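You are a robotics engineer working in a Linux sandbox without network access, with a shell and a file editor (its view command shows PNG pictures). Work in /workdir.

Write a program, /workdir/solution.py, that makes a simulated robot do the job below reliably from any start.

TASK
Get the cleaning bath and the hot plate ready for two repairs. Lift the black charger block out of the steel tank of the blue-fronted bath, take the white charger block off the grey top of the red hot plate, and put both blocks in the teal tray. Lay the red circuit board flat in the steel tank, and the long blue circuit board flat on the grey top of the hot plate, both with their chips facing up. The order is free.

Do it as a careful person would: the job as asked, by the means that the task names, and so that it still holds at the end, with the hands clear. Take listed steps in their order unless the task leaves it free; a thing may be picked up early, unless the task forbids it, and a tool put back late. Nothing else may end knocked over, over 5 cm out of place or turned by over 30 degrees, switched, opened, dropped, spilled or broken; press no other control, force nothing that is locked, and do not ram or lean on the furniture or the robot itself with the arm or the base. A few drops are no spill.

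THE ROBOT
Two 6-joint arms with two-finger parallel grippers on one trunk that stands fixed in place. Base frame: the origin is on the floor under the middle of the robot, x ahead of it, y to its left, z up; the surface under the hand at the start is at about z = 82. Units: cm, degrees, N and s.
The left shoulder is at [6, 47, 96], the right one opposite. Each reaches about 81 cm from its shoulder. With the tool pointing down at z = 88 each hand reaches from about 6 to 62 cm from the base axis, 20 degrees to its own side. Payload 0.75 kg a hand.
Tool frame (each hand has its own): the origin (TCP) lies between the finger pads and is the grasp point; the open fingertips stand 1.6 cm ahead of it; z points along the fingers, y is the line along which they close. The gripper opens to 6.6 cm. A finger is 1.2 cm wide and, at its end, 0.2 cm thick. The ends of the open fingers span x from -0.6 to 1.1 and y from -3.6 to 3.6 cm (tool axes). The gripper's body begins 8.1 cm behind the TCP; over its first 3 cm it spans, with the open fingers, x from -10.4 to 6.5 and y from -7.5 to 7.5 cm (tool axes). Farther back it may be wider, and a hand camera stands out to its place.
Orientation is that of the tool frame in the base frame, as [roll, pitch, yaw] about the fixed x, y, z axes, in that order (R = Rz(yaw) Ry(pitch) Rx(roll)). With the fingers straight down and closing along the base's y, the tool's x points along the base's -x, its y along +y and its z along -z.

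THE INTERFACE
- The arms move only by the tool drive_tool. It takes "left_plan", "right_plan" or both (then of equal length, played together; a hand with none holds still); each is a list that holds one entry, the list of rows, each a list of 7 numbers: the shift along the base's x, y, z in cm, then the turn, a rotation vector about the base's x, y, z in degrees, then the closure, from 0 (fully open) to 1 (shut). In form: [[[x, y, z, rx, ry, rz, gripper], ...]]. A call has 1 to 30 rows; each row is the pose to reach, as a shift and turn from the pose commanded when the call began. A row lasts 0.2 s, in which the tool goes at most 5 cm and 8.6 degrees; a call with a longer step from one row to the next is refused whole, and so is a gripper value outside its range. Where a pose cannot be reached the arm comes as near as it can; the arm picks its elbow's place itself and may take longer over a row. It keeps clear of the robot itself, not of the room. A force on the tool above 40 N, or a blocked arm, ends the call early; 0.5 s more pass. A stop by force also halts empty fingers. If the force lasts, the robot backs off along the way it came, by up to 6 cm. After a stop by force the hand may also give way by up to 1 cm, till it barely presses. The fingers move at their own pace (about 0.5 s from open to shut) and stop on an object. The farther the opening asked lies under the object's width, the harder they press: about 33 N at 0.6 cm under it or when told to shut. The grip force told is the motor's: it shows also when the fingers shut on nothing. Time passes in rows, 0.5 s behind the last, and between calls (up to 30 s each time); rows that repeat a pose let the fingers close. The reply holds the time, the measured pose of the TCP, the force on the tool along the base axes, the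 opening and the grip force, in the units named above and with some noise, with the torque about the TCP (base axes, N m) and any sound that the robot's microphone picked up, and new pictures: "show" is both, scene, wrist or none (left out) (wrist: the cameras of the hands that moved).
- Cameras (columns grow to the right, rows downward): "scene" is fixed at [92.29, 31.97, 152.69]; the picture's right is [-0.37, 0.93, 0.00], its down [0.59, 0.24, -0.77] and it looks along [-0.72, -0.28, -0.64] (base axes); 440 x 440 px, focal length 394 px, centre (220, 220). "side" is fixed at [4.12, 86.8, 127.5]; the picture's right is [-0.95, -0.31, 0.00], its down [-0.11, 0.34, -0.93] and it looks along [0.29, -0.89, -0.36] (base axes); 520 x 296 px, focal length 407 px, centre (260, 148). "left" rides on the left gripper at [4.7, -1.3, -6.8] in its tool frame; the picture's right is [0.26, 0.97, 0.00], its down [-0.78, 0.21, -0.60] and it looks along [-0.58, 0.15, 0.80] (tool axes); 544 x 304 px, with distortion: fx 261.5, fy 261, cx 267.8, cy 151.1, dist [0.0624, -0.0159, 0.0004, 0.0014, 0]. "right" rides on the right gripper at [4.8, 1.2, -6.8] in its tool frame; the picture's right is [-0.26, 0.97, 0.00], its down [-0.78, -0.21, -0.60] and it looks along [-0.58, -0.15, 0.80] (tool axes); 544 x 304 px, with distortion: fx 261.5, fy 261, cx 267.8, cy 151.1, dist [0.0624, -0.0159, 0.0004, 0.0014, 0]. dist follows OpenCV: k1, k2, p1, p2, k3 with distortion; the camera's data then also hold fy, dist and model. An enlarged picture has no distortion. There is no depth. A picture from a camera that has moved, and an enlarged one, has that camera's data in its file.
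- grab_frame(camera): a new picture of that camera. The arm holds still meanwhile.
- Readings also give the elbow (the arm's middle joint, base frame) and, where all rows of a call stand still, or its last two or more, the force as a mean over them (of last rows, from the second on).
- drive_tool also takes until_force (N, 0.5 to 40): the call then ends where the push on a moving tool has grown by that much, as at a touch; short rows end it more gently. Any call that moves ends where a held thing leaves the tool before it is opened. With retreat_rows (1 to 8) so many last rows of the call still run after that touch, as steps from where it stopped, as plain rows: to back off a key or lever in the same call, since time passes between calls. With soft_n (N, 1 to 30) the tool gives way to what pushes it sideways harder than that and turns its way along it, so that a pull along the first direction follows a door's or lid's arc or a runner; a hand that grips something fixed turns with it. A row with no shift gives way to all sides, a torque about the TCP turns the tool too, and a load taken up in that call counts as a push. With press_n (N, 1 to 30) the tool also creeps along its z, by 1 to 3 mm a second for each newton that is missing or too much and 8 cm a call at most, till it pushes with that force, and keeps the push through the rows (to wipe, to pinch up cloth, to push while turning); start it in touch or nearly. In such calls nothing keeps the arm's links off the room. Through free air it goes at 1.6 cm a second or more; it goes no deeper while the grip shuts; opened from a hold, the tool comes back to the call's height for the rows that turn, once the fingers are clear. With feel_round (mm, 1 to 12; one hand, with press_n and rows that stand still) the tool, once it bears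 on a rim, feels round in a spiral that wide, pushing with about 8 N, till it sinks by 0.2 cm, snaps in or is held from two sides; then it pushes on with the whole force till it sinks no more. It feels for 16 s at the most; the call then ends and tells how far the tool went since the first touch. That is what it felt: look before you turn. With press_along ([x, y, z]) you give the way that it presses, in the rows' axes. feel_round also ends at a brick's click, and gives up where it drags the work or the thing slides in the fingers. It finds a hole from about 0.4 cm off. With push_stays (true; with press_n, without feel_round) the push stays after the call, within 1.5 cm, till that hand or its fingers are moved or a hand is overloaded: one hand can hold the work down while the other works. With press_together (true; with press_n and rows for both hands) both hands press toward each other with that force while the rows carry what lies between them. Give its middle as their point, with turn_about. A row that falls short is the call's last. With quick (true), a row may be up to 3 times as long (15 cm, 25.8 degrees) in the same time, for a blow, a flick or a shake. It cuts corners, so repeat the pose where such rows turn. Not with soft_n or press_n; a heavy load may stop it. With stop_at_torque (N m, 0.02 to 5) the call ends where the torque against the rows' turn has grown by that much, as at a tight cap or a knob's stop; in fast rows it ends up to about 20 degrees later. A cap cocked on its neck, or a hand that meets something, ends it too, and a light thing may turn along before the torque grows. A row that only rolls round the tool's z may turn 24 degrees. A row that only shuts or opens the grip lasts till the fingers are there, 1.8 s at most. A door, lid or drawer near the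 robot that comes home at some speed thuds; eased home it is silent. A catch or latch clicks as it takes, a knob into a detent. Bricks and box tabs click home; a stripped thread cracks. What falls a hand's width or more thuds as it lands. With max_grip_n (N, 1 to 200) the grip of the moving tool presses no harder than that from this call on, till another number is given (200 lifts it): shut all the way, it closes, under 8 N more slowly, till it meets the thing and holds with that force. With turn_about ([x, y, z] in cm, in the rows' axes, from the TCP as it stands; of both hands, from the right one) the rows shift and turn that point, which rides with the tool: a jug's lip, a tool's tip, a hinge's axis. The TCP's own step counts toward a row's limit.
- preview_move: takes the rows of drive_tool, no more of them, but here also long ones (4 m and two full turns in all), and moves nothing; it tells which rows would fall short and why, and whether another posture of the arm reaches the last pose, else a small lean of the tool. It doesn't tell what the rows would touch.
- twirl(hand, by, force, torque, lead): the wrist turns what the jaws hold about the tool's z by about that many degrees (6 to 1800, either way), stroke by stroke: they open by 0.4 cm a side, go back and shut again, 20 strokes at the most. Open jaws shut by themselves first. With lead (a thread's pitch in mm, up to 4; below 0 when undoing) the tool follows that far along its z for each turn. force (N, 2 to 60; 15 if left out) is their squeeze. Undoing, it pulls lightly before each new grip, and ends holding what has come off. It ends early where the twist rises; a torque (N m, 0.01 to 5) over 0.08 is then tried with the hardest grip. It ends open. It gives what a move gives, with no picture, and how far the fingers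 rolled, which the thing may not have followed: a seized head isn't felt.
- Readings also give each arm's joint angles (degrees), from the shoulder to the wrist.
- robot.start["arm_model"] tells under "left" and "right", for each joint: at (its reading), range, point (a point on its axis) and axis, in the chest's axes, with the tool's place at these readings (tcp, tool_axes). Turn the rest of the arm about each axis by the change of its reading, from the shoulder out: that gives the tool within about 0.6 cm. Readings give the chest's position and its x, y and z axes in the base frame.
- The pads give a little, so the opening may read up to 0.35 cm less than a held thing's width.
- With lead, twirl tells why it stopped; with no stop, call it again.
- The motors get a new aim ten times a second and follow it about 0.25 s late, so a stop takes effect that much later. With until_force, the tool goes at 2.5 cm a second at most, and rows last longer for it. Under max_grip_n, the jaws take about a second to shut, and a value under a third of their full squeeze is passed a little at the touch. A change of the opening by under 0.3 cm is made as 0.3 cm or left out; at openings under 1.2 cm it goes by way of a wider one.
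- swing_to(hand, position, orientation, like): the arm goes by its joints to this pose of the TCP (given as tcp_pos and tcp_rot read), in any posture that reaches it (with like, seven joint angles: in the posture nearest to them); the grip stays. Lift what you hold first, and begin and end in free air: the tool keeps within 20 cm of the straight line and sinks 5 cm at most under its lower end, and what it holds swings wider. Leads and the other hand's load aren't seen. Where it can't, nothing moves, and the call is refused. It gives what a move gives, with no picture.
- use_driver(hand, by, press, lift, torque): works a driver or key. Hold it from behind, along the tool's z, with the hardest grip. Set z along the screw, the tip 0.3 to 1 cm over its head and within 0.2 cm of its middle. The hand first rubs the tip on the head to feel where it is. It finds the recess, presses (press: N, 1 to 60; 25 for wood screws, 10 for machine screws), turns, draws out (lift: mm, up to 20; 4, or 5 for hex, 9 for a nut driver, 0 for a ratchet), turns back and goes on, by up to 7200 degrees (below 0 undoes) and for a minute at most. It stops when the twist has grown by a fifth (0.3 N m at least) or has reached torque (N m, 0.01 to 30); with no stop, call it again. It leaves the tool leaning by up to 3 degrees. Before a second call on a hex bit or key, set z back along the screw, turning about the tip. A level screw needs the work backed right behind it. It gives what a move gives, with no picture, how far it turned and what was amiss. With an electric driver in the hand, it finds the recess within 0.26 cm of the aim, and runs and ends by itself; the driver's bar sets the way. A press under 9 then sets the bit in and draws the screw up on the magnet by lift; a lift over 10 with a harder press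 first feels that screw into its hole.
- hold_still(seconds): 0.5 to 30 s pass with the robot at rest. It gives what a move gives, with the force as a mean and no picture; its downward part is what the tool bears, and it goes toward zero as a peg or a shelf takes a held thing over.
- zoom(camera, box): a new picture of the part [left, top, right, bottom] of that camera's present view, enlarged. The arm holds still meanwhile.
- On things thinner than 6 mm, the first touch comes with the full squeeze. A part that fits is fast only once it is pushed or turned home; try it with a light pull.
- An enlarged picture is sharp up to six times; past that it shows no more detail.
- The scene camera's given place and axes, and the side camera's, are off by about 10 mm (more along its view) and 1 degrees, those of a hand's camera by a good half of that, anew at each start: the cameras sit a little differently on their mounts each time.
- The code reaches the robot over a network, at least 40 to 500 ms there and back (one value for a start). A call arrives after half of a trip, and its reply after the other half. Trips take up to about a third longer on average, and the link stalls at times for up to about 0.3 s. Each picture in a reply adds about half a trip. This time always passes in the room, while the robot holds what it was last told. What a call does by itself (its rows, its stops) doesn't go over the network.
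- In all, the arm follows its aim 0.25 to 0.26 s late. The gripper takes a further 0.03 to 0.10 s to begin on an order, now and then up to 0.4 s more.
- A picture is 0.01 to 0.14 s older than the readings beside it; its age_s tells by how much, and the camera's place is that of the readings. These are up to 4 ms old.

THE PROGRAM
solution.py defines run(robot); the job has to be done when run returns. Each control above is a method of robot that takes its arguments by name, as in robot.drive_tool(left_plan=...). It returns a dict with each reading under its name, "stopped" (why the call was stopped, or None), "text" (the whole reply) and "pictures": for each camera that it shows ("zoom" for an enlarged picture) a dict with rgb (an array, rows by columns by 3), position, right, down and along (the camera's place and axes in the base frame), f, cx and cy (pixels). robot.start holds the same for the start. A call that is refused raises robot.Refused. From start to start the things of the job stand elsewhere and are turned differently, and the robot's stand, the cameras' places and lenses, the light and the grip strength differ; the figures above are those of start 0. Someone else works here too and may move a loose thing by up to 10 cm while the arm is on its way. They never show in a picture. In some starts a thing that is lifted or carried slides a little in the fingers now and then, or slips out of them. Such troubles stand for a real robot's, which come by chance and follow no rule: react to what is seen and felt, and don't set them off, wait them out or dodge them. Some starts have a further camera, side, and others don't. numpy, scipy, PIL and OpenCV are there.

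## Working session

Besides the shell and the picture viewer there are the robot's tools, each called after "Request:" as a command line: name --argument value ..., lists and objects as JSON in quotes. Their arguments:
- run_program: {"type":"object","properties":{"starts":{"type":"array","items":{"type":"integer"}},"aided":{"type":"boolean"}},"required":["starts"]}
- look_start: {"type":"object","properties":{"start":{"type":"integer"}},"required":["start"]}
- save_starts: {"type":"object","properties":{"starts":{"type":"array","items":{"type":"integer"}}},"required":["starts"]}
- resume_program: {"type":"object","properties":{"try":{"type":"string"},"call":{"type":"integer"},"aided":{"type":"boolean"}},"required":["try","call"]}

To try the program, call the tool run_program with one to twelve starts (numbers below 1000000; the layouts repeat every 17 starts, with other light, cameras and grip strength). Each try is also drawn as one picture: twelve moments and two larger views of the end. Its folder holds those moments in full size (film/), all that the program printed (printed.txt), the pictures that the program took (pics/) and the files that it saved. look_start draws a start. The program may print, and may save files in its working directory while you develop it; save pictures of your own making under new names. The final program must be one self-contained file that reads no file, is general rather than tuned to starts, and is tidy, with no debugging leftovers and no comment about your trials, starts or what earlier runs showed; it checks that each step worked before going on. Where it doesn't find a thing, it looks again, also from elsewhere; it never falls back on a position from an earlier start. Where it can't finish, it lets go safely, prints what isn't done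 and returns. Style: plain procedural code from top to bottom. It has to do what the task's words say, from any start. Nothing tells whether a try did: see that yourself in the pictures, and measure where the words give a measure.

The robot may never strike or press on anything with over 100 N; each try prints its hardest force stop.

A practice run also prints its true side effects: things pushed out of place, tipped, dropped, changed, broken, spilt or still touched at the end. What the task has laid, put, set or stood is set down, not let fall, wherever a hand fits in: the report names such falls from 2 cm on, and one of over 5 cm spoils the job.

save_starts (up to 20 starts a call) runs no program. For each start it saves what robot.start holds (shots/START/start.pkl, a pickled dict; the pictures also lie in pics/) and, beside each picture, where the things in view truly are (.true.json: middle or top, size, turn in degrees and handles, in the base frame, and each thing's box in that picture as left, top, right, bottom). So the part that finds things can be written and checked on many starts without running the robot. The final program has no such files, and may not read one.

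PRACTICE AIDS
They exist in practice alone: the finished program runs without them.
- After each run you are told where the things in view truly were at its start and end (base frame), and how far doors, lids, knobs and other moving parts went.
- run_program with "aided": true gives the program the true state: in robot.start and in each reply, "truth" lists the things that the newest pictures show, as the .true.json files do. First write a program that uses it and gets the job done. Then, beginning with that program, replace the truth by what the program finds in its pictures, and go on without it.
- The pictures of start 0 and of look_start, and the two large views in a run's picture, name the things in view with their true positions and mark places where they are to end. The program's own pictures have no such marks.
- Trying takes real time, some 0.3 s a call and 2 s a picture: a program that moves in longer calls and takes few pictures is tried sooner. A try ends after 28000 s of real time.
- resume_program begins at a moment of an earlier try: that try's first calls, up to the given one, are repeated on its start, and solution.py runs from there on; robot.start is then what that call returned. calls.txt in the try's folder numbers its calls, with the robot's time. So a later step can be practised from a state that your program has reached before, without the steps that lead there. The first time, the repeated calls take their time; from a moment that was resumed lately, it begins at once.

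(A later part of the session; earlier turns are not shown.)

Request:
run_program --starts '[100,101,102,103,104,105,106,107,108,109,110,111]' --aided true

```text
start 100: the program ran to its end; ended at 549 s after 291 calls; force stops 0; side effects: none; picture: runs/014_start100/film.png
truly, at the start (base frame, cm): wall charger middle [36.6, 28.1, 92.5], turned -92.0 degrees; job tray middle [41.0, 0.0, 83.2], turned 0.0 degrees; wall charger middle [33.8, -31.0, 92.5], turned -65.0 degrees; logic board middle [26.9, 10.3, 82.2], turned -123.0 degrees; ultrasonic bath tank top [36.7, 28.1, 91.2], turned -90.0 degrees; logic board middle [35.1, -21.6, 82.2], turned 88.0 degrees; preheater plate top [39.0, -34.0, 91.2], turned -90.0 degrees; ultrasonic bath start button middle [27.8, 24.0, 87.0], slid to -0.0 (shut 0.0, open 0.3); ultrasonic bath middle [36.7, 28.1, 89.3], turned -90.0 degrees; ultrasonic bath time dial middle [27.0, 29.0, 86.5], turned to 120.0 degrees (shut 0.0, open 240.0); mended lead left plug middle [52.0, 13.6, 82.6], turned -88.0 degrees; preheater middle [39.0, -34.0, 86.6], turned -90.0 degrees; preheater heat dial middle [29.0, -34.3, 85.6], turned to 0.0 degrees (shut 0.0, open 240.0); mended lead left half middle [52.1, 7.3, 82.4]; sleeved splice middle [52.5, 0.5, 82.6], turned -88.0 degrees; preheater power switch middle [29.6, -40.5, 86.0], turned to -12.0 degrees (shut -12.0, open 12.0)
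truly, at the end (base frame, cm): wall charger middle [40.8, 5.0, 83.7], turned -128.0 degrees; job tray middle [41.5, 0.2, 83.2], turned 0.0 degrees; wall charger middle [41.2, -3.3, 83.7], turned -43.0 degrees; logic board middle [35.8, 28.1, 91.4], turned -90.0 degrees; ultrasonic bath tank top [36.7, 28.1, 91.2], turned -90.0 degrees; logic board middle [38.0, -33.5, 91.4], turned 71.0 degrees; preheater plate top [39.0, -34.0, 91.2], turned -90.0 degrees; preheater power switch middle [29.6, -40.5, 86.0], turned to -12.0 degrees (shut -12.0, open 12.0); preheater heat dial middle [29.0, -34.3, 85.6], turned to 0.0 degrees (shut 0.0, open 240.0); ultrasonic bath middle [36.7, 28.1, 89.3], turned -90.0 degrees; preheater middle [39.0, -34.0, 86.6], turned -90.0 degrees; ultrasonic bath stop button middle [27.8, 20.4, 87.0], slid to -0.0 (shut 0.0, open 0.3); ultrasonic bath plug middle [43.1, 47.1, 84.1], turned -87.0 degrees; ultrasonic bath cord middle [43.8, 38.0, 83.1]; preheater cord middle [51.1, -38.8, 83.7]; screwdriver middle [50.7, -42.2, 82.6], turned 0.0 degrees
truly, parts that move: ultrasonic bath start button slides from 0 (shut) to 3 (open) mm: -0 at the start, -0 to -0 on the way, -0 at the end; ultrasonic bath time dial turns from 0 (shut) to 240 (open) degrees: 120 at the start, 120 to 120 on the way, 120 at the end; preheater heat dial turns from 0 (shut) to 240 (open) degrees: 0 at the start, 0 to 0 on the way, 0 at the end; preheater power switch turns from -12 (shut) to 12 (open) degrees: -12 at the start, -12 to -12 on the way, -12 at the end; ultrasonic bath stop button slides from 0 (shut) to 3 (open) mm: -0 at the start, -0 to -0 on the way, -0 at the end; board holder jaw slides from 0 (shut) to 14 (open) mm: 0 at the start, 0 to 0 on the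 way, 0 at the end; board holder screw knob turns from 0 (shut) to 630 (open) degrees: 0 at the start, 0 to 0 on the way, 0 at the end
) -> (37.5,7.5,97.5|-51) err [-0.12 -0.09  0.74 -0.98  0.42 -0.23] gap 6.59
[287   540]   find black charger v[60] r14 0.74/1.00 (40.1,4.3,82.4|-37) rise 0.0 0.7s
[287   540] DELIVERED black charger (40.1,4.3,82.4|-37)
[288   544]     travel left (31.6,29.8,104.2|-34) -> (31.6,29.8,104.2|-34) err [ 0.23 -0.34  0.01 -0.37  1.18 -0.39] gap 6.59
[290   546]   find red board v[61] r14 0.99/1.00 (34.7,27.6,91.2|-2) rise 1.2 0.2s
[290   546] DELIVERED red board (34.7,27.6,91.2|-2)
[291   549]     travel left (22.0,36.0,110.0|-0) -> (22.0,36.0,110.0|-0) err [ 0.35 -0.31  0.53 -0.56  0.12 -0.24] gap 6.59
Done: the black charger is to lie in or on the tray.
Done: the white charger is to lie in or on the tray.
Done: the red board is to lie in or on the bath.
Done: the blue board is to lie in or on the hot plate.
                                                                                                                                                                                                                                                                                                                                                                                                                                                                                                                                                                                                                                                                                                                                                                                                                                                                                                                                                                                                                                                                                                                                                                                                                                                                                                                                                                                                                                                                                                           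                                                  ['white charger:ok', 'slid', 'blue board:ok', 'black charger:ok', 'slid', 'red board:ok', 'white charger:ok', 'blue board:ok', 'black charger:ok', 'red board:ok'] 291 calls 62 pictures

start 101: the program ran to its end; ended at 589 s after 344 calls; force stops 0; side effects: none; picture: runs/014_start101/film.png
truly, at the start (base frame, cm): wall charger middle [41.6, 33.1, 92.5], turned -92.0 degrees; job tray middle [46.0, 5.0, 83.2], turned 0.0 degrees; wall charger middle [47.7, -32.0, 92.5], turned 108.0 degrees; logic board middle [31.1, 13.4, 82.2], turned -11.0 degrees; ultrasonic bath tank top [41.7, 33.1, 91.2], turned -90.0 degrees; logic board middle [35.7, -13.5, 82.2], turned -20.0 degrees; preheater plate top [44.0, -29.0, 91.2], turned -90.0 degrees; ultrasonic bath stop button middle [32.8, 25.4, 87.0], slid to -0.0 (shut 0.0, open 0.3); ultrasonic bath start button middle [32.8, 29.0, 87.0], slid to -0.0 (shut 0.0, open 0.3); preheater heat dial middle [34.0, -29.3, 85.6], turned to 0.0 degrees (shut 0.0, open 240.0); preheater middle [44.0, -29.0, 86.6], turned -90.0 degrees; ultrasonic bath time dial middle [32.0, 34.0, 86.5], turned to 120.0 degrees (shut 0.0, open 240.0); ultrasonic bath middle [41.7, 33.1, 89.3], turned -90.0 degrees; preheater power switch middle [34.6, -35.5, 86.0], turned to -12.0 degrees (shut -12.0, open 12.0); mended lead right plug middle [58.0, -7.6, 82.6], turned -88.0 degrees; tweezers middle [57.0, -18.0, 82.4], turned -80.0 degrees
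truly, at the end (base frame, cm): wall charger middle [45.7, 9.6, 83.7], turned -131.0 degrees; job tray middle [46.2, 4.5, 83.2], turned 0.0 degrees; wall charger middle [46.4, 1.2, 83.7], turned 141.0 degrees; logic board middle [40.6, 33.5, 91.4], turned 91.0 degrees; ultrasonic bath tank top [41.7, 33.1, 91.2], turned -90.0 degrees; logic board middle [43.4, -29.0, 91.4], turned -58.0 degrees; preheater plate top [44.0, -29.0, 91.2], turned -90.0 degrees; ultrasonic bath time dial middle [32.0, 34.0, 86.5], turned to 120.0 degrees (shut 0.0, open 240.0); preheater power switch middle [34.6, -35.5, 86.0], turned to -12.0 degrees (shut -12.0, open 12.0); ultrasonic bath start button middle [32.8, 29.0, 87.0], slid to -0.0 (shut 0.0, open 0.3); preheater heat dial middle [34.0, -29.3, 85.6], turned to 0.0 degrees (shut 0.0, open 240.0); ultrasonic bath middle [41.7, 33.1, 89.3], turned -90.0 degrees; preheater middle [44.0, -29.0, 86.6], turned -90.0 degrees; ultrasonic bath cord middle [48.9, 43.1, 83.4]; ultrasonic bath plug middle [48.5, 52.1, 84.2], turned -88.0 degrees; preheater cord middle [56.1, -33.8, 83.7]
truly, parts that move: ultrasonic bath stop button slides from 0 (shut) to 3 (open) mm: -0 at the start, -0 to -0 on the way, -0 at the end; ultrasonic bath start button slides from 0 (shut) to 3 (open) mm: -0 at the start, -0 to -0 on the way, -0 at the end; preheater heat dial turns from 0 (shut) to 240 (open) degrees: 0 at the start, 0 to 0 on the way, 0 at the end; ultrasonic bath time dial turns from 0 (shut) to 240 (open) degrees: 120 at the start, 120 to 120 on the way, 120 at the end; preheater power switch turns from -12 (shut) to 12 (open) degrees: -12 at the start, -12 to -12 on the way, -12 at the end; board holder screw knob turns from 0 (shut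) to 630 (open) degrees: 0 at the start, 0 to 0 on the way, 0 at the end; board holder jaw slides from 0 (shut) to 14 (open) mm: 0 at the start, 0 to 0 on the way, 0 at the end
3.0,97.5|-42) err [-0.25  0.15  0.13 -0.65  0.57 -0.11] gap 6.59
[340   582]   find black charger v[68] r14 0.77/1.00 (46.5,10.0,82.4|-37) rise 0.0 0.6s
[340   582] DELIVERED black charger (46.5,10.0,82.4|-37)
[341   585]     travel left (37.0,35.3,104.2|-21) -> (37.0,35.3,104.2|-21) err [ 0.27 -0.22 -0.04 -0.46  1.23 -0.06] gap 6.59
[343   586]   find red board v[69] r14 0.90/1.00 (40.6,33.9,91.2|-177) rise 0.8 0.2s
[343   586] DELIVERED red board (40.6,33.9,91.2|-177)
[344   589]     travel left (22.0,36.0,110.0|-0) -> (22.0,36.0,110.0|-0) err [ 0.17 -0.13  0.29 -0.48  0.13 -0.09] gap 6.59
Done: the black charger is to lie in or on the tray.
Done: the white charger is to lie in or on the tray.
Done: the red board is to lie in or on the bath.
Done: the blue board is to lie in or on the hot plate.
                                                                                                                                                                                                                                                                                                                                                                                                                                                                                                                                                                                                                                                                                                                                                                                                                                                                                                                                                                                                                                                                                                                                                                                                                                                                                                                                                                                                                                                                      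                                                                                       ['white charger:ok', 'moved? blue board', 'blue board:ok', 'black charger:ok', 'red board:ok', 'white charger:ok', 'blue board:ok', 'black charger:ok', 'red board:ok'] 344 calls 70 pictures

start 102: the program ran to its end; ended at 511 s after 317 calls; force stops 0; side effects: none; picture: runs/014_start102/film.png
truly, at the start (base frame, cm): wall charger middle [36.6, 38.1, 92.5], turned -92.0 degrees; job tray middle [42.0, 10.5, 83.4], turned 1.0 degrees; wall charger middle [42.3, -25.5, 92.5], turned -34.0 degrees; logic board middle [31.4, 6.2, 82.2], turned 177.0 degrees; ultrasonic bath tank top [36.7, 38.0, 91.2], turned -90.0 degrees; logic board middle [30.5, -7.5, 82.2], turned 76.0 degrees; preheater plate top [39.0, -24.0, 91.2], turned -90.0 degrees; ultrasonic bath stop button middle [27.8, 30.4, 87.0], slid to -0.0 (shut 0.0, open 0.3); preheater middle [39.0, -24.0, 86.6], turned -90.0 degrees; preheater heat dial middle [28.9, -24.3, 85.6], turned to 0.0 degrees (shut 0.0, open 240.0); ultrasonic bath start button middle [27.8, 34.0, 87.0], slid to -0.0 (shut 0.0, open 0.3); mended lead right plug middle [53.0, -2.6, 82.6], turned -88.0 degrees; tweezers middle [52.0, -13.0, 82.4], turned -80.0 degrees; ultrasonic bath middle [36.8, 38.0, 89.3], turned -90.0 degrees; mended lead right half middle [52.9, 3.6, 82.4]; ultrasonic bath time dial middle [27.0, 39.0, 86.5], turned to 120.0 degrees (shut 0.0, open 240.0)
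truly, at the end (base frame, cm): wall charger middle [42.2, 17.2, 83.8], turned -139.0 degrees; job tray middle [42.5, 12.0, 83.4], turned -2.0 degrees; wall charger middle [42.2, 8.0, 83.8], turned -21.0 degrees; logic board middle [35.6, 38.8, 91.4], turned -90.0 degrees; ultrasonic bath tank top [36.7, 38.1, 91.2], turned -90.0 degrees; logic board middle [39.1, -23.6, 91.4], turned 110.0 degrees; preheater plate top [39.0, -24.0, 91.2], turned -90.0 degrees; ultrasonic bath middle [36.8, 38.1, 89.3], turned -90.0 degrees; preheater power switch middle [29.6, -30.5, 86.0], turned to -12.0 degrees (shut -12.0, open 12.0); preheater heat dial middle [28.9, -24.3, 85.6], turned to 0.0 degrees (shut 0.0, open 240.0); preheater middle [39.0, -24.0, 86.6], turned -90.0 degrees; ultrasonic bath cord middle [43.8, 48.0, 83.1]; ultrasonic bath plug middle [43.1, 57.0, 84.1], turned -88.0 degrees; screwdriver middle [50.7, -32.2, 82.6], turned 0.0 degrees; preheater cord middle [51.1, -28.8, 83.7]; preheater plug middle [56.0, -34.0, 84.3], turned -90.0 degrees
truly, parts that move: ultrasonic bath stop button slides from 0 (shut) to 3 (open) mm: -0 at the start, -0 to -0 on the way, -0 at the end; preheater heat dial turns from 0 (shut) to 240 (open) degrees: 0 at the start, 0 to 0 on the way, 0 at the end; ultrasonic bath start button slides from 0 (shut) to 3 (open) mm: -0 at the start, -0 to -0 on the way, -0 at the end; ultrasonic bath time dial turns from 0 (shut) to 240 (open) degrees: 120 at the start, 120 to 120 on the way, 120 at the end; preheater power switch turns from -12 (shut) to 12 (open) degrees: -12 at the start, -12 to -12 on the way, -12 at the end; board holder screw knob turns from 0 (shut) to 630 (open) degrees: 0 at the start, 0 to 0 on the way, 0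 at the end; board holder jaw slides from 0 (shut) to 14 (open) mm: 0 at the start, 0 to 0 on the way, 0 at the end
 -0.07] gap 6.57
[313   503]   find black charger v[67] r14 0.74/1.00 (41.7,17.2,82.4|-49) rise 0.0 0.8s
[313   503] DELIVERED black charger (41.7,17.2,82.4|-49)
[314   507]     travel left (30.5,40.1,104.2|-16) -> (30.5,40.1,104.2|-16) err [ 0.31 -0.22  0.16 -0.34  0.85  0.11] gap 6.57
[316   508]   find red board v[68] r14 0.98/1.00 (34.8,39.0,91.2|3) rise 0.4 0.2s
[316   508] DELIVERED red board (34.8,39.0,91.2|3)
[317   511]     travel left (22.0,36.0,110.0|-0) -> (22.0,36.0,110.0|-0) err [ 0.23 -0.17  0.17 -0.07  0.38 -0.03] gap 6.57
Done: the black charger is to lie in or on the tray.
Done: the white charger is to lie in or on the tray.
Done: the red board is to lie in or on the bath.
Done: the blue board is to lie in or on the hot plate.
                                                                                                                                                                                                                                                                                                                                                                                                                                                                                                                                                                                                                                                                                                                                                                                                                                                                                                                                                                                                                                                                                                                                                                                                                                                                                                                                                                                                                                                                                                                                                             ['moved?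 white charger', 'white charger:ok', 'slid', '!: the held thing left the tool', 'blue board:ok', 'black charger:ok', 'slid', 'red board:ok', 'white charger:ok', 'blue board:ok', 'black charger:ok', 'red board:ok'] 317 calls 69 pictures

start 103: the program ran to its end; ended at 399 s after 249 calls; force stops 0; side effects: none; picture: runs/014_start103/film.png
truly, at the start (base frame, cm): wall charger middle [41.6, 33.1, 92.5], turned -92.0 degrees; job tray middle [46.0, 5.0, 83.2], turned 0.0 degrees; wall charger middle [38.5, -31.2, 92.5], turned -146.0 degrees; logic board middle [32.4, 6.8, 82.2], turned 145.0 degrees; ultrasonic bath tank top [41.7, 33.0, 91.2], turned -90.0 degrees; logic board middle [32.0, -12.8, 82.2], turned 161.0 degrees; preheater plate top [44.0, -29.0, 91.2], turned -90.0 degrees; ultrasonic bath stop button middle [32.8, 25.4, 87.0], slid to -0.0 (shut 0.0, open 0.3); ultrasonic bath start button middle [32.8, 29.0, 87.0], slid to -0.0 (shut 0.0, open 0.3); preheater heat dial middle [33.9, -29.3, 85.6], turned to 0.0 degrees (shut 0.0, open 240.0); ultrasonic bath time dial middle [32.0, 34.0, 86.5], turned to 120.0 degrees (shut 0.0, open 240.0); preheater middle [44.0, -29.0, 86.6], turned -90.0 degrees; ultrasonic bath middle [41.8, 33.0, 89.3], turned -90.0 degrees; preheater power switch middle [34.6, -35.5, 86.0], turned to -12.0 degrees (shut -12.0, open 12.0); mended lead right plug middle [58.0, -7.6, 82.6], turned -88.0 degrees; tweezers middle [57.0, -18.0, 82.4], turned -80.0 degrees
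truly, at the end (base frame, cm): wall charger middle [45.4, 10.3, 83.7], turned -137.0 degrees; job tray middle [46.1, 4.7, 83.2], turned 2.0 degrees; wall charger middle [46.2, -0.6, 83.7], turned -179.0 degrees; logic board middle [42.2, 33.3, 91.4], turned -87.0 degrees; ultrasonic bath tank top [41.7, 33.1, 91.2], turned -90.0 degrees; logic board middle [44.2, -29.8, 91.4], turned 130.0 degrees; preheater plate top [44.0, -29.0, 91.2], turned -90.0 degrees; ultrasonic bath time dial middle [32.0, 34.0, 86.5], turned to 120.0 degrees (shut 0.0, open 240.0); ultrasonic bath start button middle [32.8, 29.0, 87.0], slid to -0.0 (shut 0.0, open 0.3); preheater power switch middle [34.6, -35.5, 86.0], turned to -12.0 degrees (shut -12.0, open 12.0); preheater heat dial middle [33.9, -29.3, 85.6], turned to 0.0 degrees (shut 0.0, open 240.0); ultrasonic bath stop button middle [32.8, 25.4, 87.0], slid to -0.0 (shut 0.0, open 0.3); ultrasonic bath middle [41.8, 33.1, 89.3], turned -90.0 degrees; preheater middle [44.0, -29.0, 86.6], turned -90.0 degrees; ultrasonic bath cord middle [48.8, 43.0, 83.1]; ultrasonic bath plug middle [48.0, 52.0, 84.1], turned -87.0 degrees
truly, parts that move: ultrasonic bath stop button slides from 0 (shut) to 3 (open) mm: -0 at the start, -0 to -0 on the way, -0 at the end; ultrasonic bath start button slides from 0 (shut) to 3 (open) mm: -0 at the start, -0 to -0 on the way, -0 at the end; preheater heat dial turns from 0 (shut) to 240 (open) degrees: 0 at the start, 0 to 0 on the way, 0 at the end; ultrasonic bath time dial turns from 0 (shut) to 240 (open) degrees: 120 at the start, 120 to 120 on the way, 120 at the end; preheater power switch turns from -12 (shut) to 12 (open) degrees: -12 at the start, -12 to -12 on the way, -12 at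 the end; board holder screw knob turns from 0 (shut) to 630 (open) degrees: 0 at the start, 0 to 0 on the way, 0 at the end
1.7,12.5,97.5|-44) -> (41.7,12.5,97.5|-44) err [-0.04 -0.04  0.35 -0.86  0.07 -0.21] gap 6.59
[245   392]   find black charger v[51] r14 0.79/1.00 (44.7,9.4,82.4|-50) rise 0.0 0.6s
[245   392] DELIVERED black charger (44.7,9.4,82.4|-50)
[246   395]     travel left (37.3,34.2,104.2|-22) -> (37.3,34.2,104.2|-22) err [ 0.6  -0.48 -0.28 -0.48  0.9  -0.35] gap 6.59
[248   396]   find red board v[52] r14 0.90/1.00 (41.5,32.5,91.2|3) rise 0.4 0.3s
[248   396] DELIVERED red board (41.5,32.5,91.2|3)
[249   399]     travel left (22.0,36.0,110.0|-0) -> (22.0,36.0,110.0|-0) err [ 0.47 -0.08  0.36 -0.3  -0.06 -0.1 ] gap 6.59
Done: the black charger is to lie in or on the tray.
Done: the white charger is to lie in or on the tray.
Done: the red board is to lie in or on the bath.
Done: the blue board is to lie in or on the hot plate.
                                                                                                                                                                                                                                                                                                                                                                                                                                                                                                                                                                                                                                                                                                                                                                                                                                                                                                                                                                                                                                                                                                                                                                                                                                                                                                                                                                                                                                                                                                     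                                                        ['white charger:ok', 'blue board:ok', 'black charger:ok', 'red board:ok', 'white charger:ok', 'blue board:ok', 'black charger:ok', 'red board:ok'] 249 calls 53 pictures

start 104: the program ran to its end; ended at 386 s after 248 calls; force stops 0; side effects: none; picture: runs/014_start104/film.png
truly, at the start (base frame, cm): wall charger middle [36.6, 33.1, 92.5], turned -92.0 degrees; job tray middle [41.0, 5.0, 83.2], turned 0.0 degrees; wall charger middle [38.5, -31.1, 92.5], turned -33.0 degrees; logic board middle [28.0, 7.5, 82.2], turned 18.0 degrees; ultrasonic bath tank top [36.7, 33.0, 91.2], turned -90.0 degrees; logic board middle [27.2, -8.3, 82.2], turned -26.0 degrees; preheater plate top [39.0, -29.0, 91.2], turned -90.0 degrees; ultrasonic bath stop button middle [27.8, 25.4, 87.0], slid to -0.0 (shut 0.0, open 0.3); ultrasonic bath middle [36.8, 33.0, 89.3], turned -90.0 degrees; mended lead left plug middle [52.0, 18.6, 82.6], turned -88.0 degrees; mended lead left half middle [52.1, 12.3, 82.4]; preheater heat dial middle [28.9, -29.3, 85.6], turned to 0.0 degrees (shut 0.0, open 240.0); sleeved splice middle [52.5, 5.5, 82.6], turned -88.0 degrees; preheater middle [39.0, -29.0, 86.6], turned -90.0 degrees; ultrasonic bath cord middle [43.9, 43.1, 83.3]; preheater power switch middle [29.6, -35.5, 86.0], turned to -12.0 degrees (shut -12.0, open 12.0)
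truly, at the end (base frame, cm): wall charger middle [40.6, 10.3, 83.7], turned -140.0 degrees; job tray middle [40.9, 5.0, 83.2], turned -1.0 degrees; wall charger middle [41.3, 0.6, 83.7], turned 0.0 degrees; logic board middle [35.7, 33.2, 91.4], turned 91.0 degrees; ultrasonic bath tank top [36.7, 33.1, 91.2], turned -90.0 degrees; logic board middle [38.7, -30.1, 91.4], turned -60.0 degrees; preheater plate top [39.0, -29.0, 91.2], turned -90.0 degrees; preheater power switch middle [29.6, -35.5, 86.0], turned to -12.0 degrees (shut -12.0, open 12.0); preheater heat dial middle [28.9, -29.3, 85.6], turned to 0.0 degrees (shut 0.0, open 240.0); ultrasonic bath stop button middle [27.8, 25.4, 87.0], slid to -0.0 (shut 0.0, open 0.3); ultrasonic bath middle [36.8, 33.1, 89.3], turned -90.0 degrees; preheater middle [39.0, -29.0, 86.6], turned -90.0 degrees; ultrasonic bath cord middle [43.8, 43.0, 83.0]; ultrasonic bath plug middle [42.8, 52.2, 84.1], turned -86.0 degrees; preheater cord middle [51.1, -33.8, 83.7]; screwdriver middle [50.7, -37.2, 82.6], turned 0.0 degrees
truly, parts that move: ultrasonic bath stop button slides from 0 (shut) to 3 (open) mm: -0 at the start, -0 to -0 on the way, -0 at the end; preheater heat dial turns from 0 (shut) to 240 (open) degrees: 0 at the start, 0 to 0 on the way, 0 at the end; preheater power switch turns from -12 (shut) to 12 (open) degrees: -12 at the start, -12 to -12 on the way, -12 at the end; ultrasonic bath time dial turns from 0 (shut) to 240 (open) degrees: 120 at the start, 120 to 120 on the way, 120 at the end; ultrasonic bath start button slides from 0 (shut) to 3 (open) mm: -0 at the start, -0 to -0 on the way, -0 at the end; board holder screw knob turns from 0 (shut) to 630 (open) degrees: 0 at the start,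 0 to 0 on the way, 0 at the end; board holder jaw slides from 0 (shut) to 14 (open) mm: 0 at the start, 0 to 0 on the way, 0 at the end
,12.8,97.5|-47) -> (38.4,12.8,97.5|-47) err [-0.09 -0.05  0.6  -0.76  0.19 -0.07] gap 6.6
[244   378]   find black charger v[51] r14 0.77/1.00 (41.4,9.8,82.4|-52) rise 0.0 0.8s
[244   378] DELIVERED black charger (41.4,9.8,82.4|-52)
[245   382]     travel left (32.7,34.6,104.2|-25) -> (32.7,34.6,104.2|-25) err [ 0.24 -0.27  0.02 -0.45  0.62 -0.04] gap 6.6
[247   383]   find red board v[52] r14 0.93/1.00 (36.3,32.8,91.2|-180) rise 1.2 0.2s
[247   383] DELIVERED red board (36.3,32.8,91.2|-180)
[248   386]     travel left (22.0,36.0,110.0|-0) -> (22.0,36.0,110.0|-0) err [ 0.41 -0.    0.6  -0.4  -0.06  0.02] gap 6.6
Done: the black charger is to lie in or on the tray.
Done: the white charger is to lie in or on the tray.
Done: the red board is to lie in or on the bath.
Done: the blue board is to lie in or on the hot plate.
                                                                                                                                                                                                                                                                                                                                                                                                                                                                                                                                                                                                                                                                                                                                                                                                                                                                                                                                                                                                                                                                                                                                                                                                                                                                                                                                                                                                                                                                                         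                                                                    ['white charger:ok', 'blue board:ok', 'black charger:ok', 'red board:ok', 'white charger:ok', 'blue board:ok', 'black charger:ok', 'red board:ok'] 248 calls 53 pictures

start 105: the program ran to its end; ended at 432 s after 271 calls; force stops 0; side effects: none; picture: runs/014_start105/film.png
truly, at the start (base frame, cm): wall charger middle [36.6, 33.1, 92.5], turned -92.0 degrees; job tray middle [41.0, 5.0, 83.2], turned 0.0 degrees; wall charger middle [43.4, -26.4, 92.5], turned -16.0 degrees; logic board middle [26.7, 4.4, 82.2], turned -179.0 degrees; ultrasonic bath tank top [36.7, 33.0, 91.2], turned -90.0 degrees; logic board middle [33.1, -9.9, 82.2], turned -93.0 degrees; preheater plate top [39.0, -29.0, 91.2], turned -90.0 degrees; ultrasonic bath stop button middle [27.8, 25.4, 87.0], slid to -0.0 (shut 0.0, open 0.3); ultrasonic bath start button middle [27.8, 29.0, 87.0], slid to -0.0 (shut 0.0, open 0.3); preheater heat dial middle [28.9, -29.3, 85.6], turned to 0.0 degrees (shut 0.0, open 240.0); ultrasonic bath middle [36.8, 33.0, 89.3], turned -90.0 degrees; ultrasonic bath time dial middle [27.0, 34.0, 86.5], turned to 120.0 degrees (shut 0.0, open 240.0); preheater middle [39.0, -29.0, 86.6], turned -90.0 degrees; preheater power switch middle [29.6, -35.5, 86.0], turned to -12.0 degrees (shut -12.0, open 12.0); mended lead left half middle [52.1, 12.3, 82.4]; sleeved splice middle [52.5, 5.5, 82.6], turned -88.0 degrees
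truly, at the end (base frame, cm): wall charger middle [40.8, 9.6, 83.7], turned -138.0 degrees; job tray middle [41.1, 5.0, 83.2], turned 0.0 degrees; wall charger middle [40.6, 0.4, 83.7], turned 0.0 degrees; logic board middle [36.5, 32.8, 91.4], turned -89.0 degrees; ultrasonic bath tank top [36.7, 33.1, 91.2], turned -90.0 degrees; logic board middle [39.2, -28.8, 91.4], turned -120.0 degrees; preheater plate top [39.0, -29.0, 91.2], turned -90.0 degrees; preheater power switch middle [29.6, -35.5, 86.0], turned to -12.0 degrees (shut -12.0, open 12.0); ultrasonic bath middle [36.8, 33.1, 89.3], turned -90.0 degrees; preheater heat dial middle [28.9, -29.3, 85.6], turned to 0.0 degrees (shut 0.0, open 240.0); preheater middle [39.0, -29.0, 86.6], turned -90.0 degrees; ultrasonic bath cord middle [43.8, 43.0, 83.0]; ultrasonic bath plug middle [42.9, 52.2, 84.1], turned -86.0 degrees; preheater cord middle [51.1, -33.8, 83.7]; screwdriver middle [50.7, -37.2, 82.6], turned 0.0 degrees; preheater plug middle [56.0, -39.0, 84.3], turned -90.0 degrees
truly, parts that move: ultrasonic bath stop button slides from 0 (shut) to 3 (open) mm: -0 at the start, -0 to -0 on the way, -0 at the end; ultrasonic bath start button slides from 0 (shut) to 3 (open) mm: -0 at the start, -0 to -0 on the way, -0 at the end; preheater heat dial turns from 0 (shut) to 240 (open) degrees: 0 at the start, 0 to 0 on the way, 0 at the end; ultrasonic bath time dial turns from 0 (shut) to 240 (open) degrees: 120 at the start, 120 to 120 on the way, 120 at the end; preheater power switch turns from -12 (shut) to 12 (open) degrees: -12 at the start, -12 to -12 on the way, -12 at the end; board holder screw knob turns from 0 (shut) to 630 (open) degrees: 0 at the start, 0 to 0 on the way, 0 at the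 end; board holder jaw slides from 0 (shut) to 14 (open) mm: 0 at the start, 0 to 0 on the way, 0 at the end
.5|-48) err [ 0.17 -0.45  0.95 -0.65 -0.41 -0.34] gap 6.61
[267   425]   find black charger v[56] r14 0.76/1.00 (40.8,9.0,82.4|-51) rise 0.0 0.7s
[267   425] DELIVERED black charger (40.8,9.0,82.4|-51)
[268   429]     travel left (32.8,33.8,104.2|-26) -> (32.8,33.8,104.2|-26) err [ 0.51 -0.48  0.2  -0.29  0.11 -0.25] gap 6.61
[270   430]   find red board v[57] r14 0.88/0.95 (36.6,32.5,91.2|1) rise 1.6 0.3s
[270   430] DELIVERED red board (36.6,32.5,91.2|1)
[271   432]     travel left (22.0,36.0,110.0|-0) -> (22.0,36.0,110.0|-0) err [ 0.48 -0.45  0.67  0.18 -0.59 -0.08] gap 6.61
Done: the black charger is to lie in or on the tray.
Done: the white charger is to lie in or on the tray.
Done: the red board is to lie in or on the bath.
Done: the blue board is to lie in or on the hot plate.
                                                                                                                                                                                                                                                                                                                                                                                                                                                                                                                                                                                                                                                                                                                                                                                                                                                                                                                                                                                                                                                                                                                                                                                                                                                                                                                                                                                                                                                                                                                                                        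     ['white charger:ok', 'blue board:ok', 'black charger:ok', '!the held thing left the tool; ', 'red board:ok', 'white charger:ok', 'blue board:ok', 'black charger:ok', 'red board:ok'] 271 calls 58 pictures

start 106: the program ran to its end; ended at 393 s after 245 calls; force stops 0; side effects: none; picture: runs/014_start106/film.png
truly, at the start (base frame, cm): wall charger middle [36.6, 28.1, 92.5], turned -92.0 degrees; job tray middle [41.0, 0.0, 83.2], turned 0.0 degrees; wall charger middle [44.0, -33.5, 92.5], turned -142.0 degrees; logic board middle [27.7, 3.7, 82.2], turned -18.0 degrees; ultrasonic bath tank top [36.7, 28.0, 91.2], turned -90.0 degrees; logic board middle [31.0, -16.1, 82.2], turned -114.0 degrees; preheater plate top [39.0, -34.0, 91.2], turned -90.0 degrees; ultrasonic bath stop button middle [27.8, 20.4, 87.0], slid to -0.0 (shut 0.0, open 0.3); ultrasonic bath start button middle [27.8, 24.0, 87.0], slid to -0.0 (shut 0.0, open 0.3); ultrasonic bath middle [36.8, 28.0, 89.3], turned -90.0 degrees; ultrasonic bath time dial middle [27.0, 29.0, 86.5], turned to 120.0 degrees (shut 0.0, open 240.0); preheater heat dial middle [28.9, -34.3, 85.6], turned to 0.0 degrees (shut 0.0, open 240.0); preheater middle [39.0, -34.0, 86.6], turned -90.0 degrees; preheater power switch middle [29.6, -40.5, 86.0], turned to -12.0 degrees (shut -12.0, open 12.0); mended lead left half middle [52.1, 7.3, 82.4]; mended lead left plug middle [52.0, 13.6, 82.6], turned -88.0 degrees
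truly, at the end (base frame, cm): wall charger middle [41.1, 5.0, 83.7], turned -140.0 degrees; job tray middle [41.5, -0.6, 83.2], turned 0.0 degrees; wall charger middle [40.8, -5.2, 83.7], turned -40.0 degrees; logic board middle [37.4, 28.7, 91.4], turned 91.0 degrees; ultrasonic bath tank top [36.7, 28.1, 91.2], turned -90.0 degrees; logic board middle [38.5, -34.0, 91.4], turned -150.0 degrees; preheater plate top [39.0, -34.0, 91.2], turned -90.0 degrees; preheater heat dial middle [28.9, -34.3, 85.6], turned to 0.0 degrees (shut 0.0, open 240.0); preheater power switch middle [29.6, -40.5, 86.0], turned to -12.0 degrees (shut -12.0, open 12.0); ultrasonic bath middle [36.7, 28.1, 89.3], turned -90.0 degrees; preheater middle [39.0, -34.0, 86.6], turned -90.0 degrees; ultrasonic bath plug middle [43.1, 47.0, 84.1], turned -88.0 degrees; ultrasonic bath cord middle [43.8, 38.0, 83.1]; preheater cord middle [51.1, -38.8, 83.7]; screwdriver middle [50.7, -42.2, 82.6], turned 0.0 degrees; tweezers middle [52.0, -23.0, 82.4], turned -80.0 degrees
truly, parts that move: ultrasonic bath stop button slides from 0 (shut) to 3 (open) mm: -0 at the start, -0 to -0 on the way, -0 at the end; ultrasonic bath start button slides from 0 (shut) to 3 (open) mm: -0 at the start, -0 to -0 on the way, -0 at the end; ultrasonic bath time dial turns from 0 (shut) to 240 (open) degrees: 120 at the start, 120 to 120 on the way, 120 at the end; preheater heat dial turns from 0 (shut) to 240 (open) degrees: 0 at the start, 0 to 0 on the way, 0 at the end; preheater power switch turns from -12 (shut) to 12 (open) degrees: -12 at the start, -12 to -12 on the way, -12 at the end; board holder screw knob turns from 0 (shut) to 630 (open) degrees: 0 at the start, 0 to 0 on the way, 0 at the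 end; board holder jaw slides from 0 (shut) to 14 (open) mm: 0 at the start, 0 to 0 on the way, 0 at the end
0,8.1,97.5|-51) -> (38.0,8.1,97.5|-51) err [-0.29  0.14  0.63 -0.93  0.38 -0.21] gap 6.6
[241   385]   find black charger v[50] r14 0.68/1.00 (40.7,4.7,82.4|-47) rise -0.4 0.8s
[241   385] DELIVERED black charger (40.7,4.7,82.4|-47)
[242   389]     travel left (32.9,31.0,104.2|-31) -> (32.9,31.0,104.2|-31) err [ 0.16 -0.11 -0.2  -0.29  1.47 -0.15] gap 6.6
[244   390]   find red board v[51] r14 0.95/1.00 (36.6,28.9,91.2|-177) rise 1.2 0.3s
[244   390] DELIVERED red board (36.6,28.9,91.2|-177)
[245   392]     travel left (22.0,36.0,110.0|-0) -> (22.0,36.0,110.0|-0) err [ 0.26 -0.09  0.48 -0.68  0.19 -0.17] gap 6.6
Done: the black charger is to lie in or on the tray.
Done: the white charger is to lie in or on the tray.
Done: the red board is to lie in or on the bath.
Done: the blue board is to lie in or on the hot plate.
                                                                                                                                                                                                                                                                                                                                                                                                                                                                                                                                                                                                                                                                                                                                                                                                                                                                                                                                                                                                                                                                                                                                                                                                                                                                                                                                                                                                                                                                                                                     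                                        ['white charger:ok', 'blue board:ok', 'black charger:ok', 'red board:ok', 'white charger:ok', 'blue board:ok', 'black charger:ok', 'red board:ok'] 245 calls 52 pictures

start 107: the program ran to its end; ended at 413 s after 250 calls; force stops 0; side effects: none; picture: runs/014_start107/film.png
truly, at the start (base frame, cm): wall charger middle [36.6, 33.1, 92.5], turned -92.0 degrees; job tray middle [42.2, 5.8, 83.4], turned -4.0 degrees; wall charger middle [37.5, -34.0, 92.5], turned -144.0 degrees; logic board middle [29.8, 10.7, 82.2], turned 3.0 degrees; ultrasonic bath tank top [36.7, 33.1, 91.2], turned -90.0 degrees; logic board middle [32.1, -13.7, 82.2], turned -36.0 degrees; preheater plate top [39.0, -29.0, 91.2], turned -90.0 degrees; ultrasonic bath start button middle [27.8, 29.0, 87.0], slid to -0.0 (shut 0.0, open 0.3); ultrasonic bath middle [36.7, 33.1, 89.3], turned -90.0 degrees; ultrasonic bath time dial middle [27.0, 34.0, 86.5], turned to 120.0 degrees (shut 0.0, open 240.0); preheater heat dial middle [29.0, -29.3, 85.6], turned to 0.0 degrees (shut 0.0, open 240.0); mended lead left half middle [52.1, 12.3, 82.4]; mended lead left plug middle [52.0, 18.6, 82.6], turned -88.0 degrees; preheater middle [39.0, -29.0, 86.6], turned -90.0 degrees; sleeved splice middle [52.5, 5.5, 82.6], turned -88.0 degrees; preheater power switch middle [29.6, -35.5, 86.0], turned to -12.0 degrees (shut -12.0, open 12.0)
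truly, at the end (base frame, cm): wall charger middle [42.3, 11.7, 83.8], turned -145.0 degrees; job tray middle [42.1, 6.1, 83.4], turned -6.0 degrees; wall charger middle [41.7, 2.3, 83.8], turned 171.0 degrees; logic board middle [35.9, 34.3, 91.4], turned 92.0 degrees; ultrasonic bath tank top [36.7, 33.1, 91.2], turned -90.0 degrees; logic board middle [38.2, -29.4, 91.4], turned -61.0 degrees; preheater plate top [39.0, -29.0, 91.2], turned -90.0 degrees; preheater power switch middle [29.6, -35.5, 86.0], turned to -12.0 degrees (shut -12.0, open 12.0); ultrasonic bath middle [36.8, 33.1, 89.3], turned -90.0 degrees; preheater heat dial middle [29.0, -29.3, 85.6], turned to 0.0 degrees (shut 0.0, open 240.0); preheater middle [39.0, -29.0, 86.6], turned -90.0 degrees; ultrasonic bath cord middle [43.7, 43.0, 83.0]; ultrasonic bath plug middle [42.8, 52.2, 84.0], turned -86.0 degrees; preheater cord middle [51.1, -33.9, 83.7]; screwdriver middle [50.7, -37.2, 82.6], turned 0.0 degrees; preheater plug middle [56.1, -39.0, 84.3], turned -90.0 degrees
truly, parts that move: ultrasonic bath start button slides from 0 (shut) to 3 (open) mm: -0 at the start, -0 to -0 on the way, -0 at the end; ultrasonic bath time dial turns from 0 (shut) to 240 (open) degrees: 120 at the start, 120 to 120 on the way, 120 at the end; preheater heat dial turns from 0 (shut) to 240 (open) degrees: 0 at the start, 0 to 0 on the way, 0 at the end; preheater power switch turns from -12 (shut) to 12 (open) degrees: -12 at the start, -12 to -12 on the way, -12 at the end; ultrasonic bath stop button slides from 0 (shut) to 3 (open) mm: -0 at the start, -0 to -0 on the way, -0 at the end; board holder screw knob turns from 0 (shut) to 630 (open) degrees: 0 at the start, 0 to 0 on the way, 0 at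 the end; board holder jaw slides from 0 (shut) to 14 (open) mm: 0 at the start, 0 to 0 on the way, 0 at the end
5.9,97.5|-43) -> (39.2,15.9,97.5|-43) err [-0.09 -0.22  0.64 -0.83  0.46  0.08] gap 6.6
[246   406]   find black charger v[52] r14 0.75/1.00 (42.2,13.1,82.4|-54) rise 0.0 0.8s
[246   406] DELIVERED black charger (42.2,13.1,82.4|-54)
[247   409]     travel left (31.2,37.0,104.2|-22) -> (31.2,37.0,104.2|-22) err [ 0.38 -0.24  0.15 -0.58  0.76 -0.02] gap 6.6
[249   411]   find red board v[53] r14 0.89/1.00 (35.0,35.5,91.2|-176) rise 0.8 0.3s
[249   411] DELIVERED red board (35.0,35.5,91.2|-176)
[250   413]     travel left (22.0,36.0,110.0|-0) -> (22.0,36.0,110.0|-0) err [ 0.3  -0.27  0.41 -0.44  0.01 -0.01] gap 6.6
Done: the black charger is to lie in or on the tray.
Done: the white charger is to lie in or on the tray.
Done: the red board is to lie in or on the bath.
Done: the blue board is to lie in or on the hot plate.
                                                                                                                                                                                                                                                                                                                                                                                                                                                                                                                                                                                                                                                                                                                                                                                                                                                                                                                                                                                                                                                                                                                                                                                                                                                                                                                                                                                                                                                                                                                 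                                            ['white charger:ok', 'blue board:ok', 'black charger:ok', 'red board:ok', 'white charger:ok', 'blue board:ok', 'black charger:ok', 'red board:ok'] 250 calls 54 pictures

start 108: the program ran to its end; ended at 414 s after 262 calls; force stops 0; side effects: none; picture: runs/014_start108/film.png
truly, at the start (base frame, cm): wall charger middle [36.6, 33.1, 92.5], turned -92.0 degrees; job tray middle [41.0, 5.0, 83.2], turned 0.0 degrees; wall charger middle [40.1, -26.6, 92.5], turned -24.0 degrees; logic board middle [27.0, 9.6, 82.2], turned 117.0 degrees; ultrasonic bath tank top [36.7, 33.0, 91.2], turned -90.0 degrees; logic board middle [29.3, -13.4, 82.2], turned -66.0 degrees; preheater plate top [39.0, -29.0, 91.2], turned -90.0 degrees; ultrasonic bath stop button middle [27.8, 25.4, 87.0], slid to -0.0 (shut 0.0, open 0.3); ultrasonic bath start button middle [27.8, 29.0, 87.0], slid to -0.0 (shut 0.0, open 0.3); ultrasonic bath middle [36.8, 33.0, 89.3], turned -90.0 degrees; ultrasonic bath time dial middle [27.0, 34.0, 86.5], turned to 120.0 degrees (shut 0.0, open 240.0); preheater heat dial middle [28.9, -29.3, 85.6], turned to 0.0 degrees (shut 0.0, open 240.0); preheater middle [39.0, -29.0, 86.6], turned -90.0 degrees; mended lead left plug middle [52.0, 18.6, 82.6], turned -88.0 degrees; mended lead left half middle [52.1, 12.3, 82.4]; sleeved splice middle [52.5, 5.5, 82.6], turned -88.0 degrees
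truly, at the end (base frame, cm): wall charger middle [40.2, 9.9, 83.7], turned -130.0 degrees; job tray middle [41.1, 5.2, 83.2], turned 0.0 degrees; wall charger middle [40.9, 1.5, 83.7], turned -3.0 degrees; logic board middle [35.7, 32.9, 91.4], turned 90.0 degrees; ultrasonic bath tank top [36.7, 33.1, 91.2], turned -90.0 degrees; logic board middle [38.0, -29.2, 91.4], turned -90.0 degrees; preheater plate top [39.0, -29.0, 91.2], turned -90.0 degrees; ultrasonic bath time dial middle [27.0, 34.0, 86.5], turned to 120.0 degrees (shut 0.0, open 240.0); preheater power switch middle [29.6, -35.5, 86.0], turned to -12.0 degrees (shut -12.0, open 12.0); ultrasonic bath start button middle [27.8, 29.0, 87.0], slid to -0.0 (shut 0.0, open 0.3); ultrasonic bath middle [36.7, 33.1, 89.3], turned -90.0 degrees; ultrasonic bath stop button middle [27.8, 25.4, 87.0], slid to -0.0 (shut 0.0, open 0.3); preheater heat dial middle [28.9, -29.3, 85.6], turned to 0.0 degrees (shut 0.0, open 240.0); preheater middle [39.0, -29.0, 86.6], turned -90.0 degrees; ultrasonic bath cord middle [43.8, 43.0, 83.1]; ultrasonic bath plug middle [43.1, 52.0, 84.1], turned -87.0 degrees
truly, parts that move: ultrasonic bath stop button slides from 0 (shut) to 3 (open) mm: -0 at the start, -0 to -0 on the way, -0 at the end; ultrasonic bath start button slides from 0 (shut) to 3 (open) mm: -0 at the start, -0 to -0 on the way, -0 at the end; ultrasonic bath time dial turns from 0 (shut) to 240 (open) degrees: 120 at the start, 120 to 120 on the way, 120 at the end; preheater heat dial turns from 0 (shut) to 240 (open) degrees: 0 at the start, 0 to 0 on the way, 0 at the end; preheater power switch turns from -12 (shut) to 12 (open) degrees: -12 at the start, -12 to -12 on the way, -12 at the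 end; board holder screw knob turns from 0 (shut) to 630 (open) degrees: 0 at the start, 0 to 0 on the way, 0 at the end
97.5|-48) -> (37.4,12.3,97.5|-48) err [-0.22  0.07  0.52 -0.6   0.33  0.09] gap 6.6
[258   407]   find black charger v[54] r14 0.77/1.00 (40.3,9.4,82.4|-41) rise 0.0 0.8s
[258   407] DELIVERED black charger (40.3,9.4,82.4|-41)
[259   410]     travel left (31.5,34.4,104.2|-26) -> (31.5,34.4,104.2|-26) err [ 0.21 -0.15 -0.07 -0.39  0.95  0.1 ] gap 6.6
[261   412]   find red board v[55] r14 0.88/1.00 (35.3,32.5,91.2|179) rise 0.8 0.3s
[261   412] DELIVERED red board (35.3,32.5,91.2|179)
[262   414]     travel left (22.0,36.0,110.0|-0) -> (22.0,36.0,110.0|-0) err [ 0.19 -0.1   0.26 -0.27  0.2  -0.02] gap 6.6
Done: the black charger is to lie in or on the tray.
Done: the white charger is to lie in or on the tray.
Done: the red board is to lie in or on the bath.
Done: the blue board is to lie in or on the hot plate.
                                                                                                                                                                                                                                                                                                                                                                                                                                                                                                                                                                                                                                                                                                                                                                                                                                                                                                                                                                                                                                                                                                                                                                                                                                                                                                                                                                                                                                                                                                                 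                                            ['white charger:ok', 'slid', 'blue board:ok', 'black charger:ok', 'red board:ok', 'white charger:ok', 'blue board:ok', 'black charger:ok', 'red board:ok'] 262 calls 56 pictures

start 109: the program ran to its end; ended at 1175 s after 504 calls; force stops 0; side effects: charger main was dropped, not set down; wall charger was let fall 11 cm into its place; picture: runs/014_start109/film.png
truly, at the start (base frame, cm): wall charger middle [41.6, 33.1, 92.5], turned -92.0 degrees; job tray middle [46.0, 5.0, 83.2], turned 0.0 degrees; wall charger middle [50.0, -24.8, 92.5], turned 34.0 degrees; logic board middle [32.8, 8.5, 82.2], turned 98.0 degrees; ultrasonic bath tank top [41.7, 33.0, 91.2], turned -90.0 degrees; logic board middle [31.4, -9.1, 82.2], turned -175.0 degrees; preheater plate top [44.0, -29.0, 91.2], turned -90.0 degrees; ultrasonic bath stop button middle [32.8, 25.4, 87.0], slid to -0.0 (shut 0.0, open 0.3); ultrasonic bath start button middle [32.8, 29.0, 87.0], slid to -0.0 (shut 0.0, open 0.3); preheater heat dial middle [33.9, -29.3, 85.6], turned to 0.0 degrees (shut 0.0, open 240.0); preheater middle [44.0, -29.0, 86.6], turned -90.0 degrees; ultrasonic bath middle [41.8, 33.0, 89.3], turned -90.0 degrees; ultrasonic bath time dial middle [32.0, 34.0, 86.5], turned to 120.0 degrees (shut 0.0, open 240.0); preheater power switch middle [34.6, -35.5, 86.0], turned to -12.0 degrees (shut -12.0, open 12.0); tweezers middle [57.0, -18.0, 82.4], turned -80.0 degrees; mended lead left half middle [57.1, 12.3, 82.4]
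truly, at the end (base frame, cm): wall charger middle [45.2, 8.4, 83.7], turned -131.0 degrees; job tray middle [46.0, 5.0, 83.2], turned 0.0 degrees; wall charger middle [49.2, -15.2, 84.6], turned 33.0 degrees; logic board middle [41.2, 31.9, 91.4], turned 91.0 degrees; ultrasonic bath tank top [41.7, 33.1, 91.2], turned -90.0 degrees; logic board middle [44.4, -30.4, 91.4], turned 152.0 degrees; preheater plate top [44.0, -29.0, 91.2], turned -90.0 degrees; ultrasonic bath time dial middle [32.0, 34.0, 86.5], turned to 120.0 degrees (shut 0.0, open 240.0); preheater power switch middle [34.6, -35.5, 86.0], turned to -12.0 degrees (shut -12.0, open 12.0); preheater heat dial middle [33.9, -29.3, 85.6], turned to 0.0 degrees (shut 0.0, open 240.0); ultrasonic bath middle [41.8, 33.1, 89.3], turned -90.0 degrees; preheater middle [44.0, -29.0, 86.6], turned -90.0 degrees; ultrasonic bath cord middle [48.8, 43.0, 83.1]; ultrasonic bath plug middle [48.0, 52.1, 84.1], turned -86.0 degrees; preheater cord middle [56.1, -33.8, 83.7]; screwdriver middle [55.7, -37.2, 82.6], turned 0.0 degrees
truly, parts that move: ultrasonic bath stop button slides from 0 (shut) to 3 (open) mm: -0 at the start, -0 to -0 on the way, -0 at the end; ultrasonic bath start button slides from 0 (shut) to 3 (open) mm: -0 at the start, -0 to -0 on the way, -0 at the end; preheater heat dial turns from 0 (shut) to 240 (open) degrees: 0 at the start, 0 to 0 on the way, 0 at the end; ultrasonic bath time dial turns from 0 (shut) to 240 (open) degrees: 120 at the start, 120 to 120 on the way, 120 at the end; preheater power switch turns from -12 (shut) to 12 (open) degrees: -12 at the start, -12 to -12 on the way, -12 at the end; board holder screw knob turns from 0 (shut) to 630 (open) degrees: 0 at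 the start, 0 to 0 on the way, 0 at the end; board holder jaw slides from 0 (shut) to 14 (open) mm: 0 at the start, 0 to 0 on the way, 0 at the end
7  0.54 -0.19] gap 6.56
[500  1166]   find black charger v[131] r14 0.76/1.00 (44.1,6.1,82.4|-48) rise 0.0 0.6s
[500  1166] DELIVERED black charger (44.1,6.1,82.4|-48)
[501  1170]     travel left (37.2,31.5,104.2|-26) -> (37.2,31.5,104.2|-26) err [ 0.17 -0.16 -0.3  -0.12  1.45 -0.23] gap 6.56
[503  1172]   find red board v[132] r14 0.87/1.00 (40.9,29.6,91.2|178) rise 0.8 0.3s
[503  1172] DELIVERED red board (40.9,29.6,91.2|178)
[504  1175]     travel left (22.0,36.0,110.0|-0) -> (22.0,36.0,110.0|-0) err [ 0.46 -0.18  0.55 -0.32  0.22 -0.29] gap 6.56
Done: the black charger is to lie in or on the tray.
NOT DONE: the white charger is to lie in or on the tray.
Done: the red board is to lie in or on the bath.
Done: the blue board is to lie in or on the hot plate.
                                                                                                                                                                                                                                                                                                                                                                                                                                                                                                                                                                                                                                                                                                                                                                                                                                                                                                                                                                                                                                                                                                                                                                                                                                                                                                                                                                                                                                                                                                                                          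                   ['! the held thing left the tool;', 'slid', 'white charger:FAILED', 'blue board:ok', 'black charger:ok', 'red board:ok', 'slid', 'white charger:FAILED', 'blue board:ok', 'black charger:ok', 'red board:ok'] 504 calls 133 pictures

start 110: the program ran to its end; ended at 392 s after 245 calls; force stops 0; side effects: none; picture: runs/014_start110/film.png
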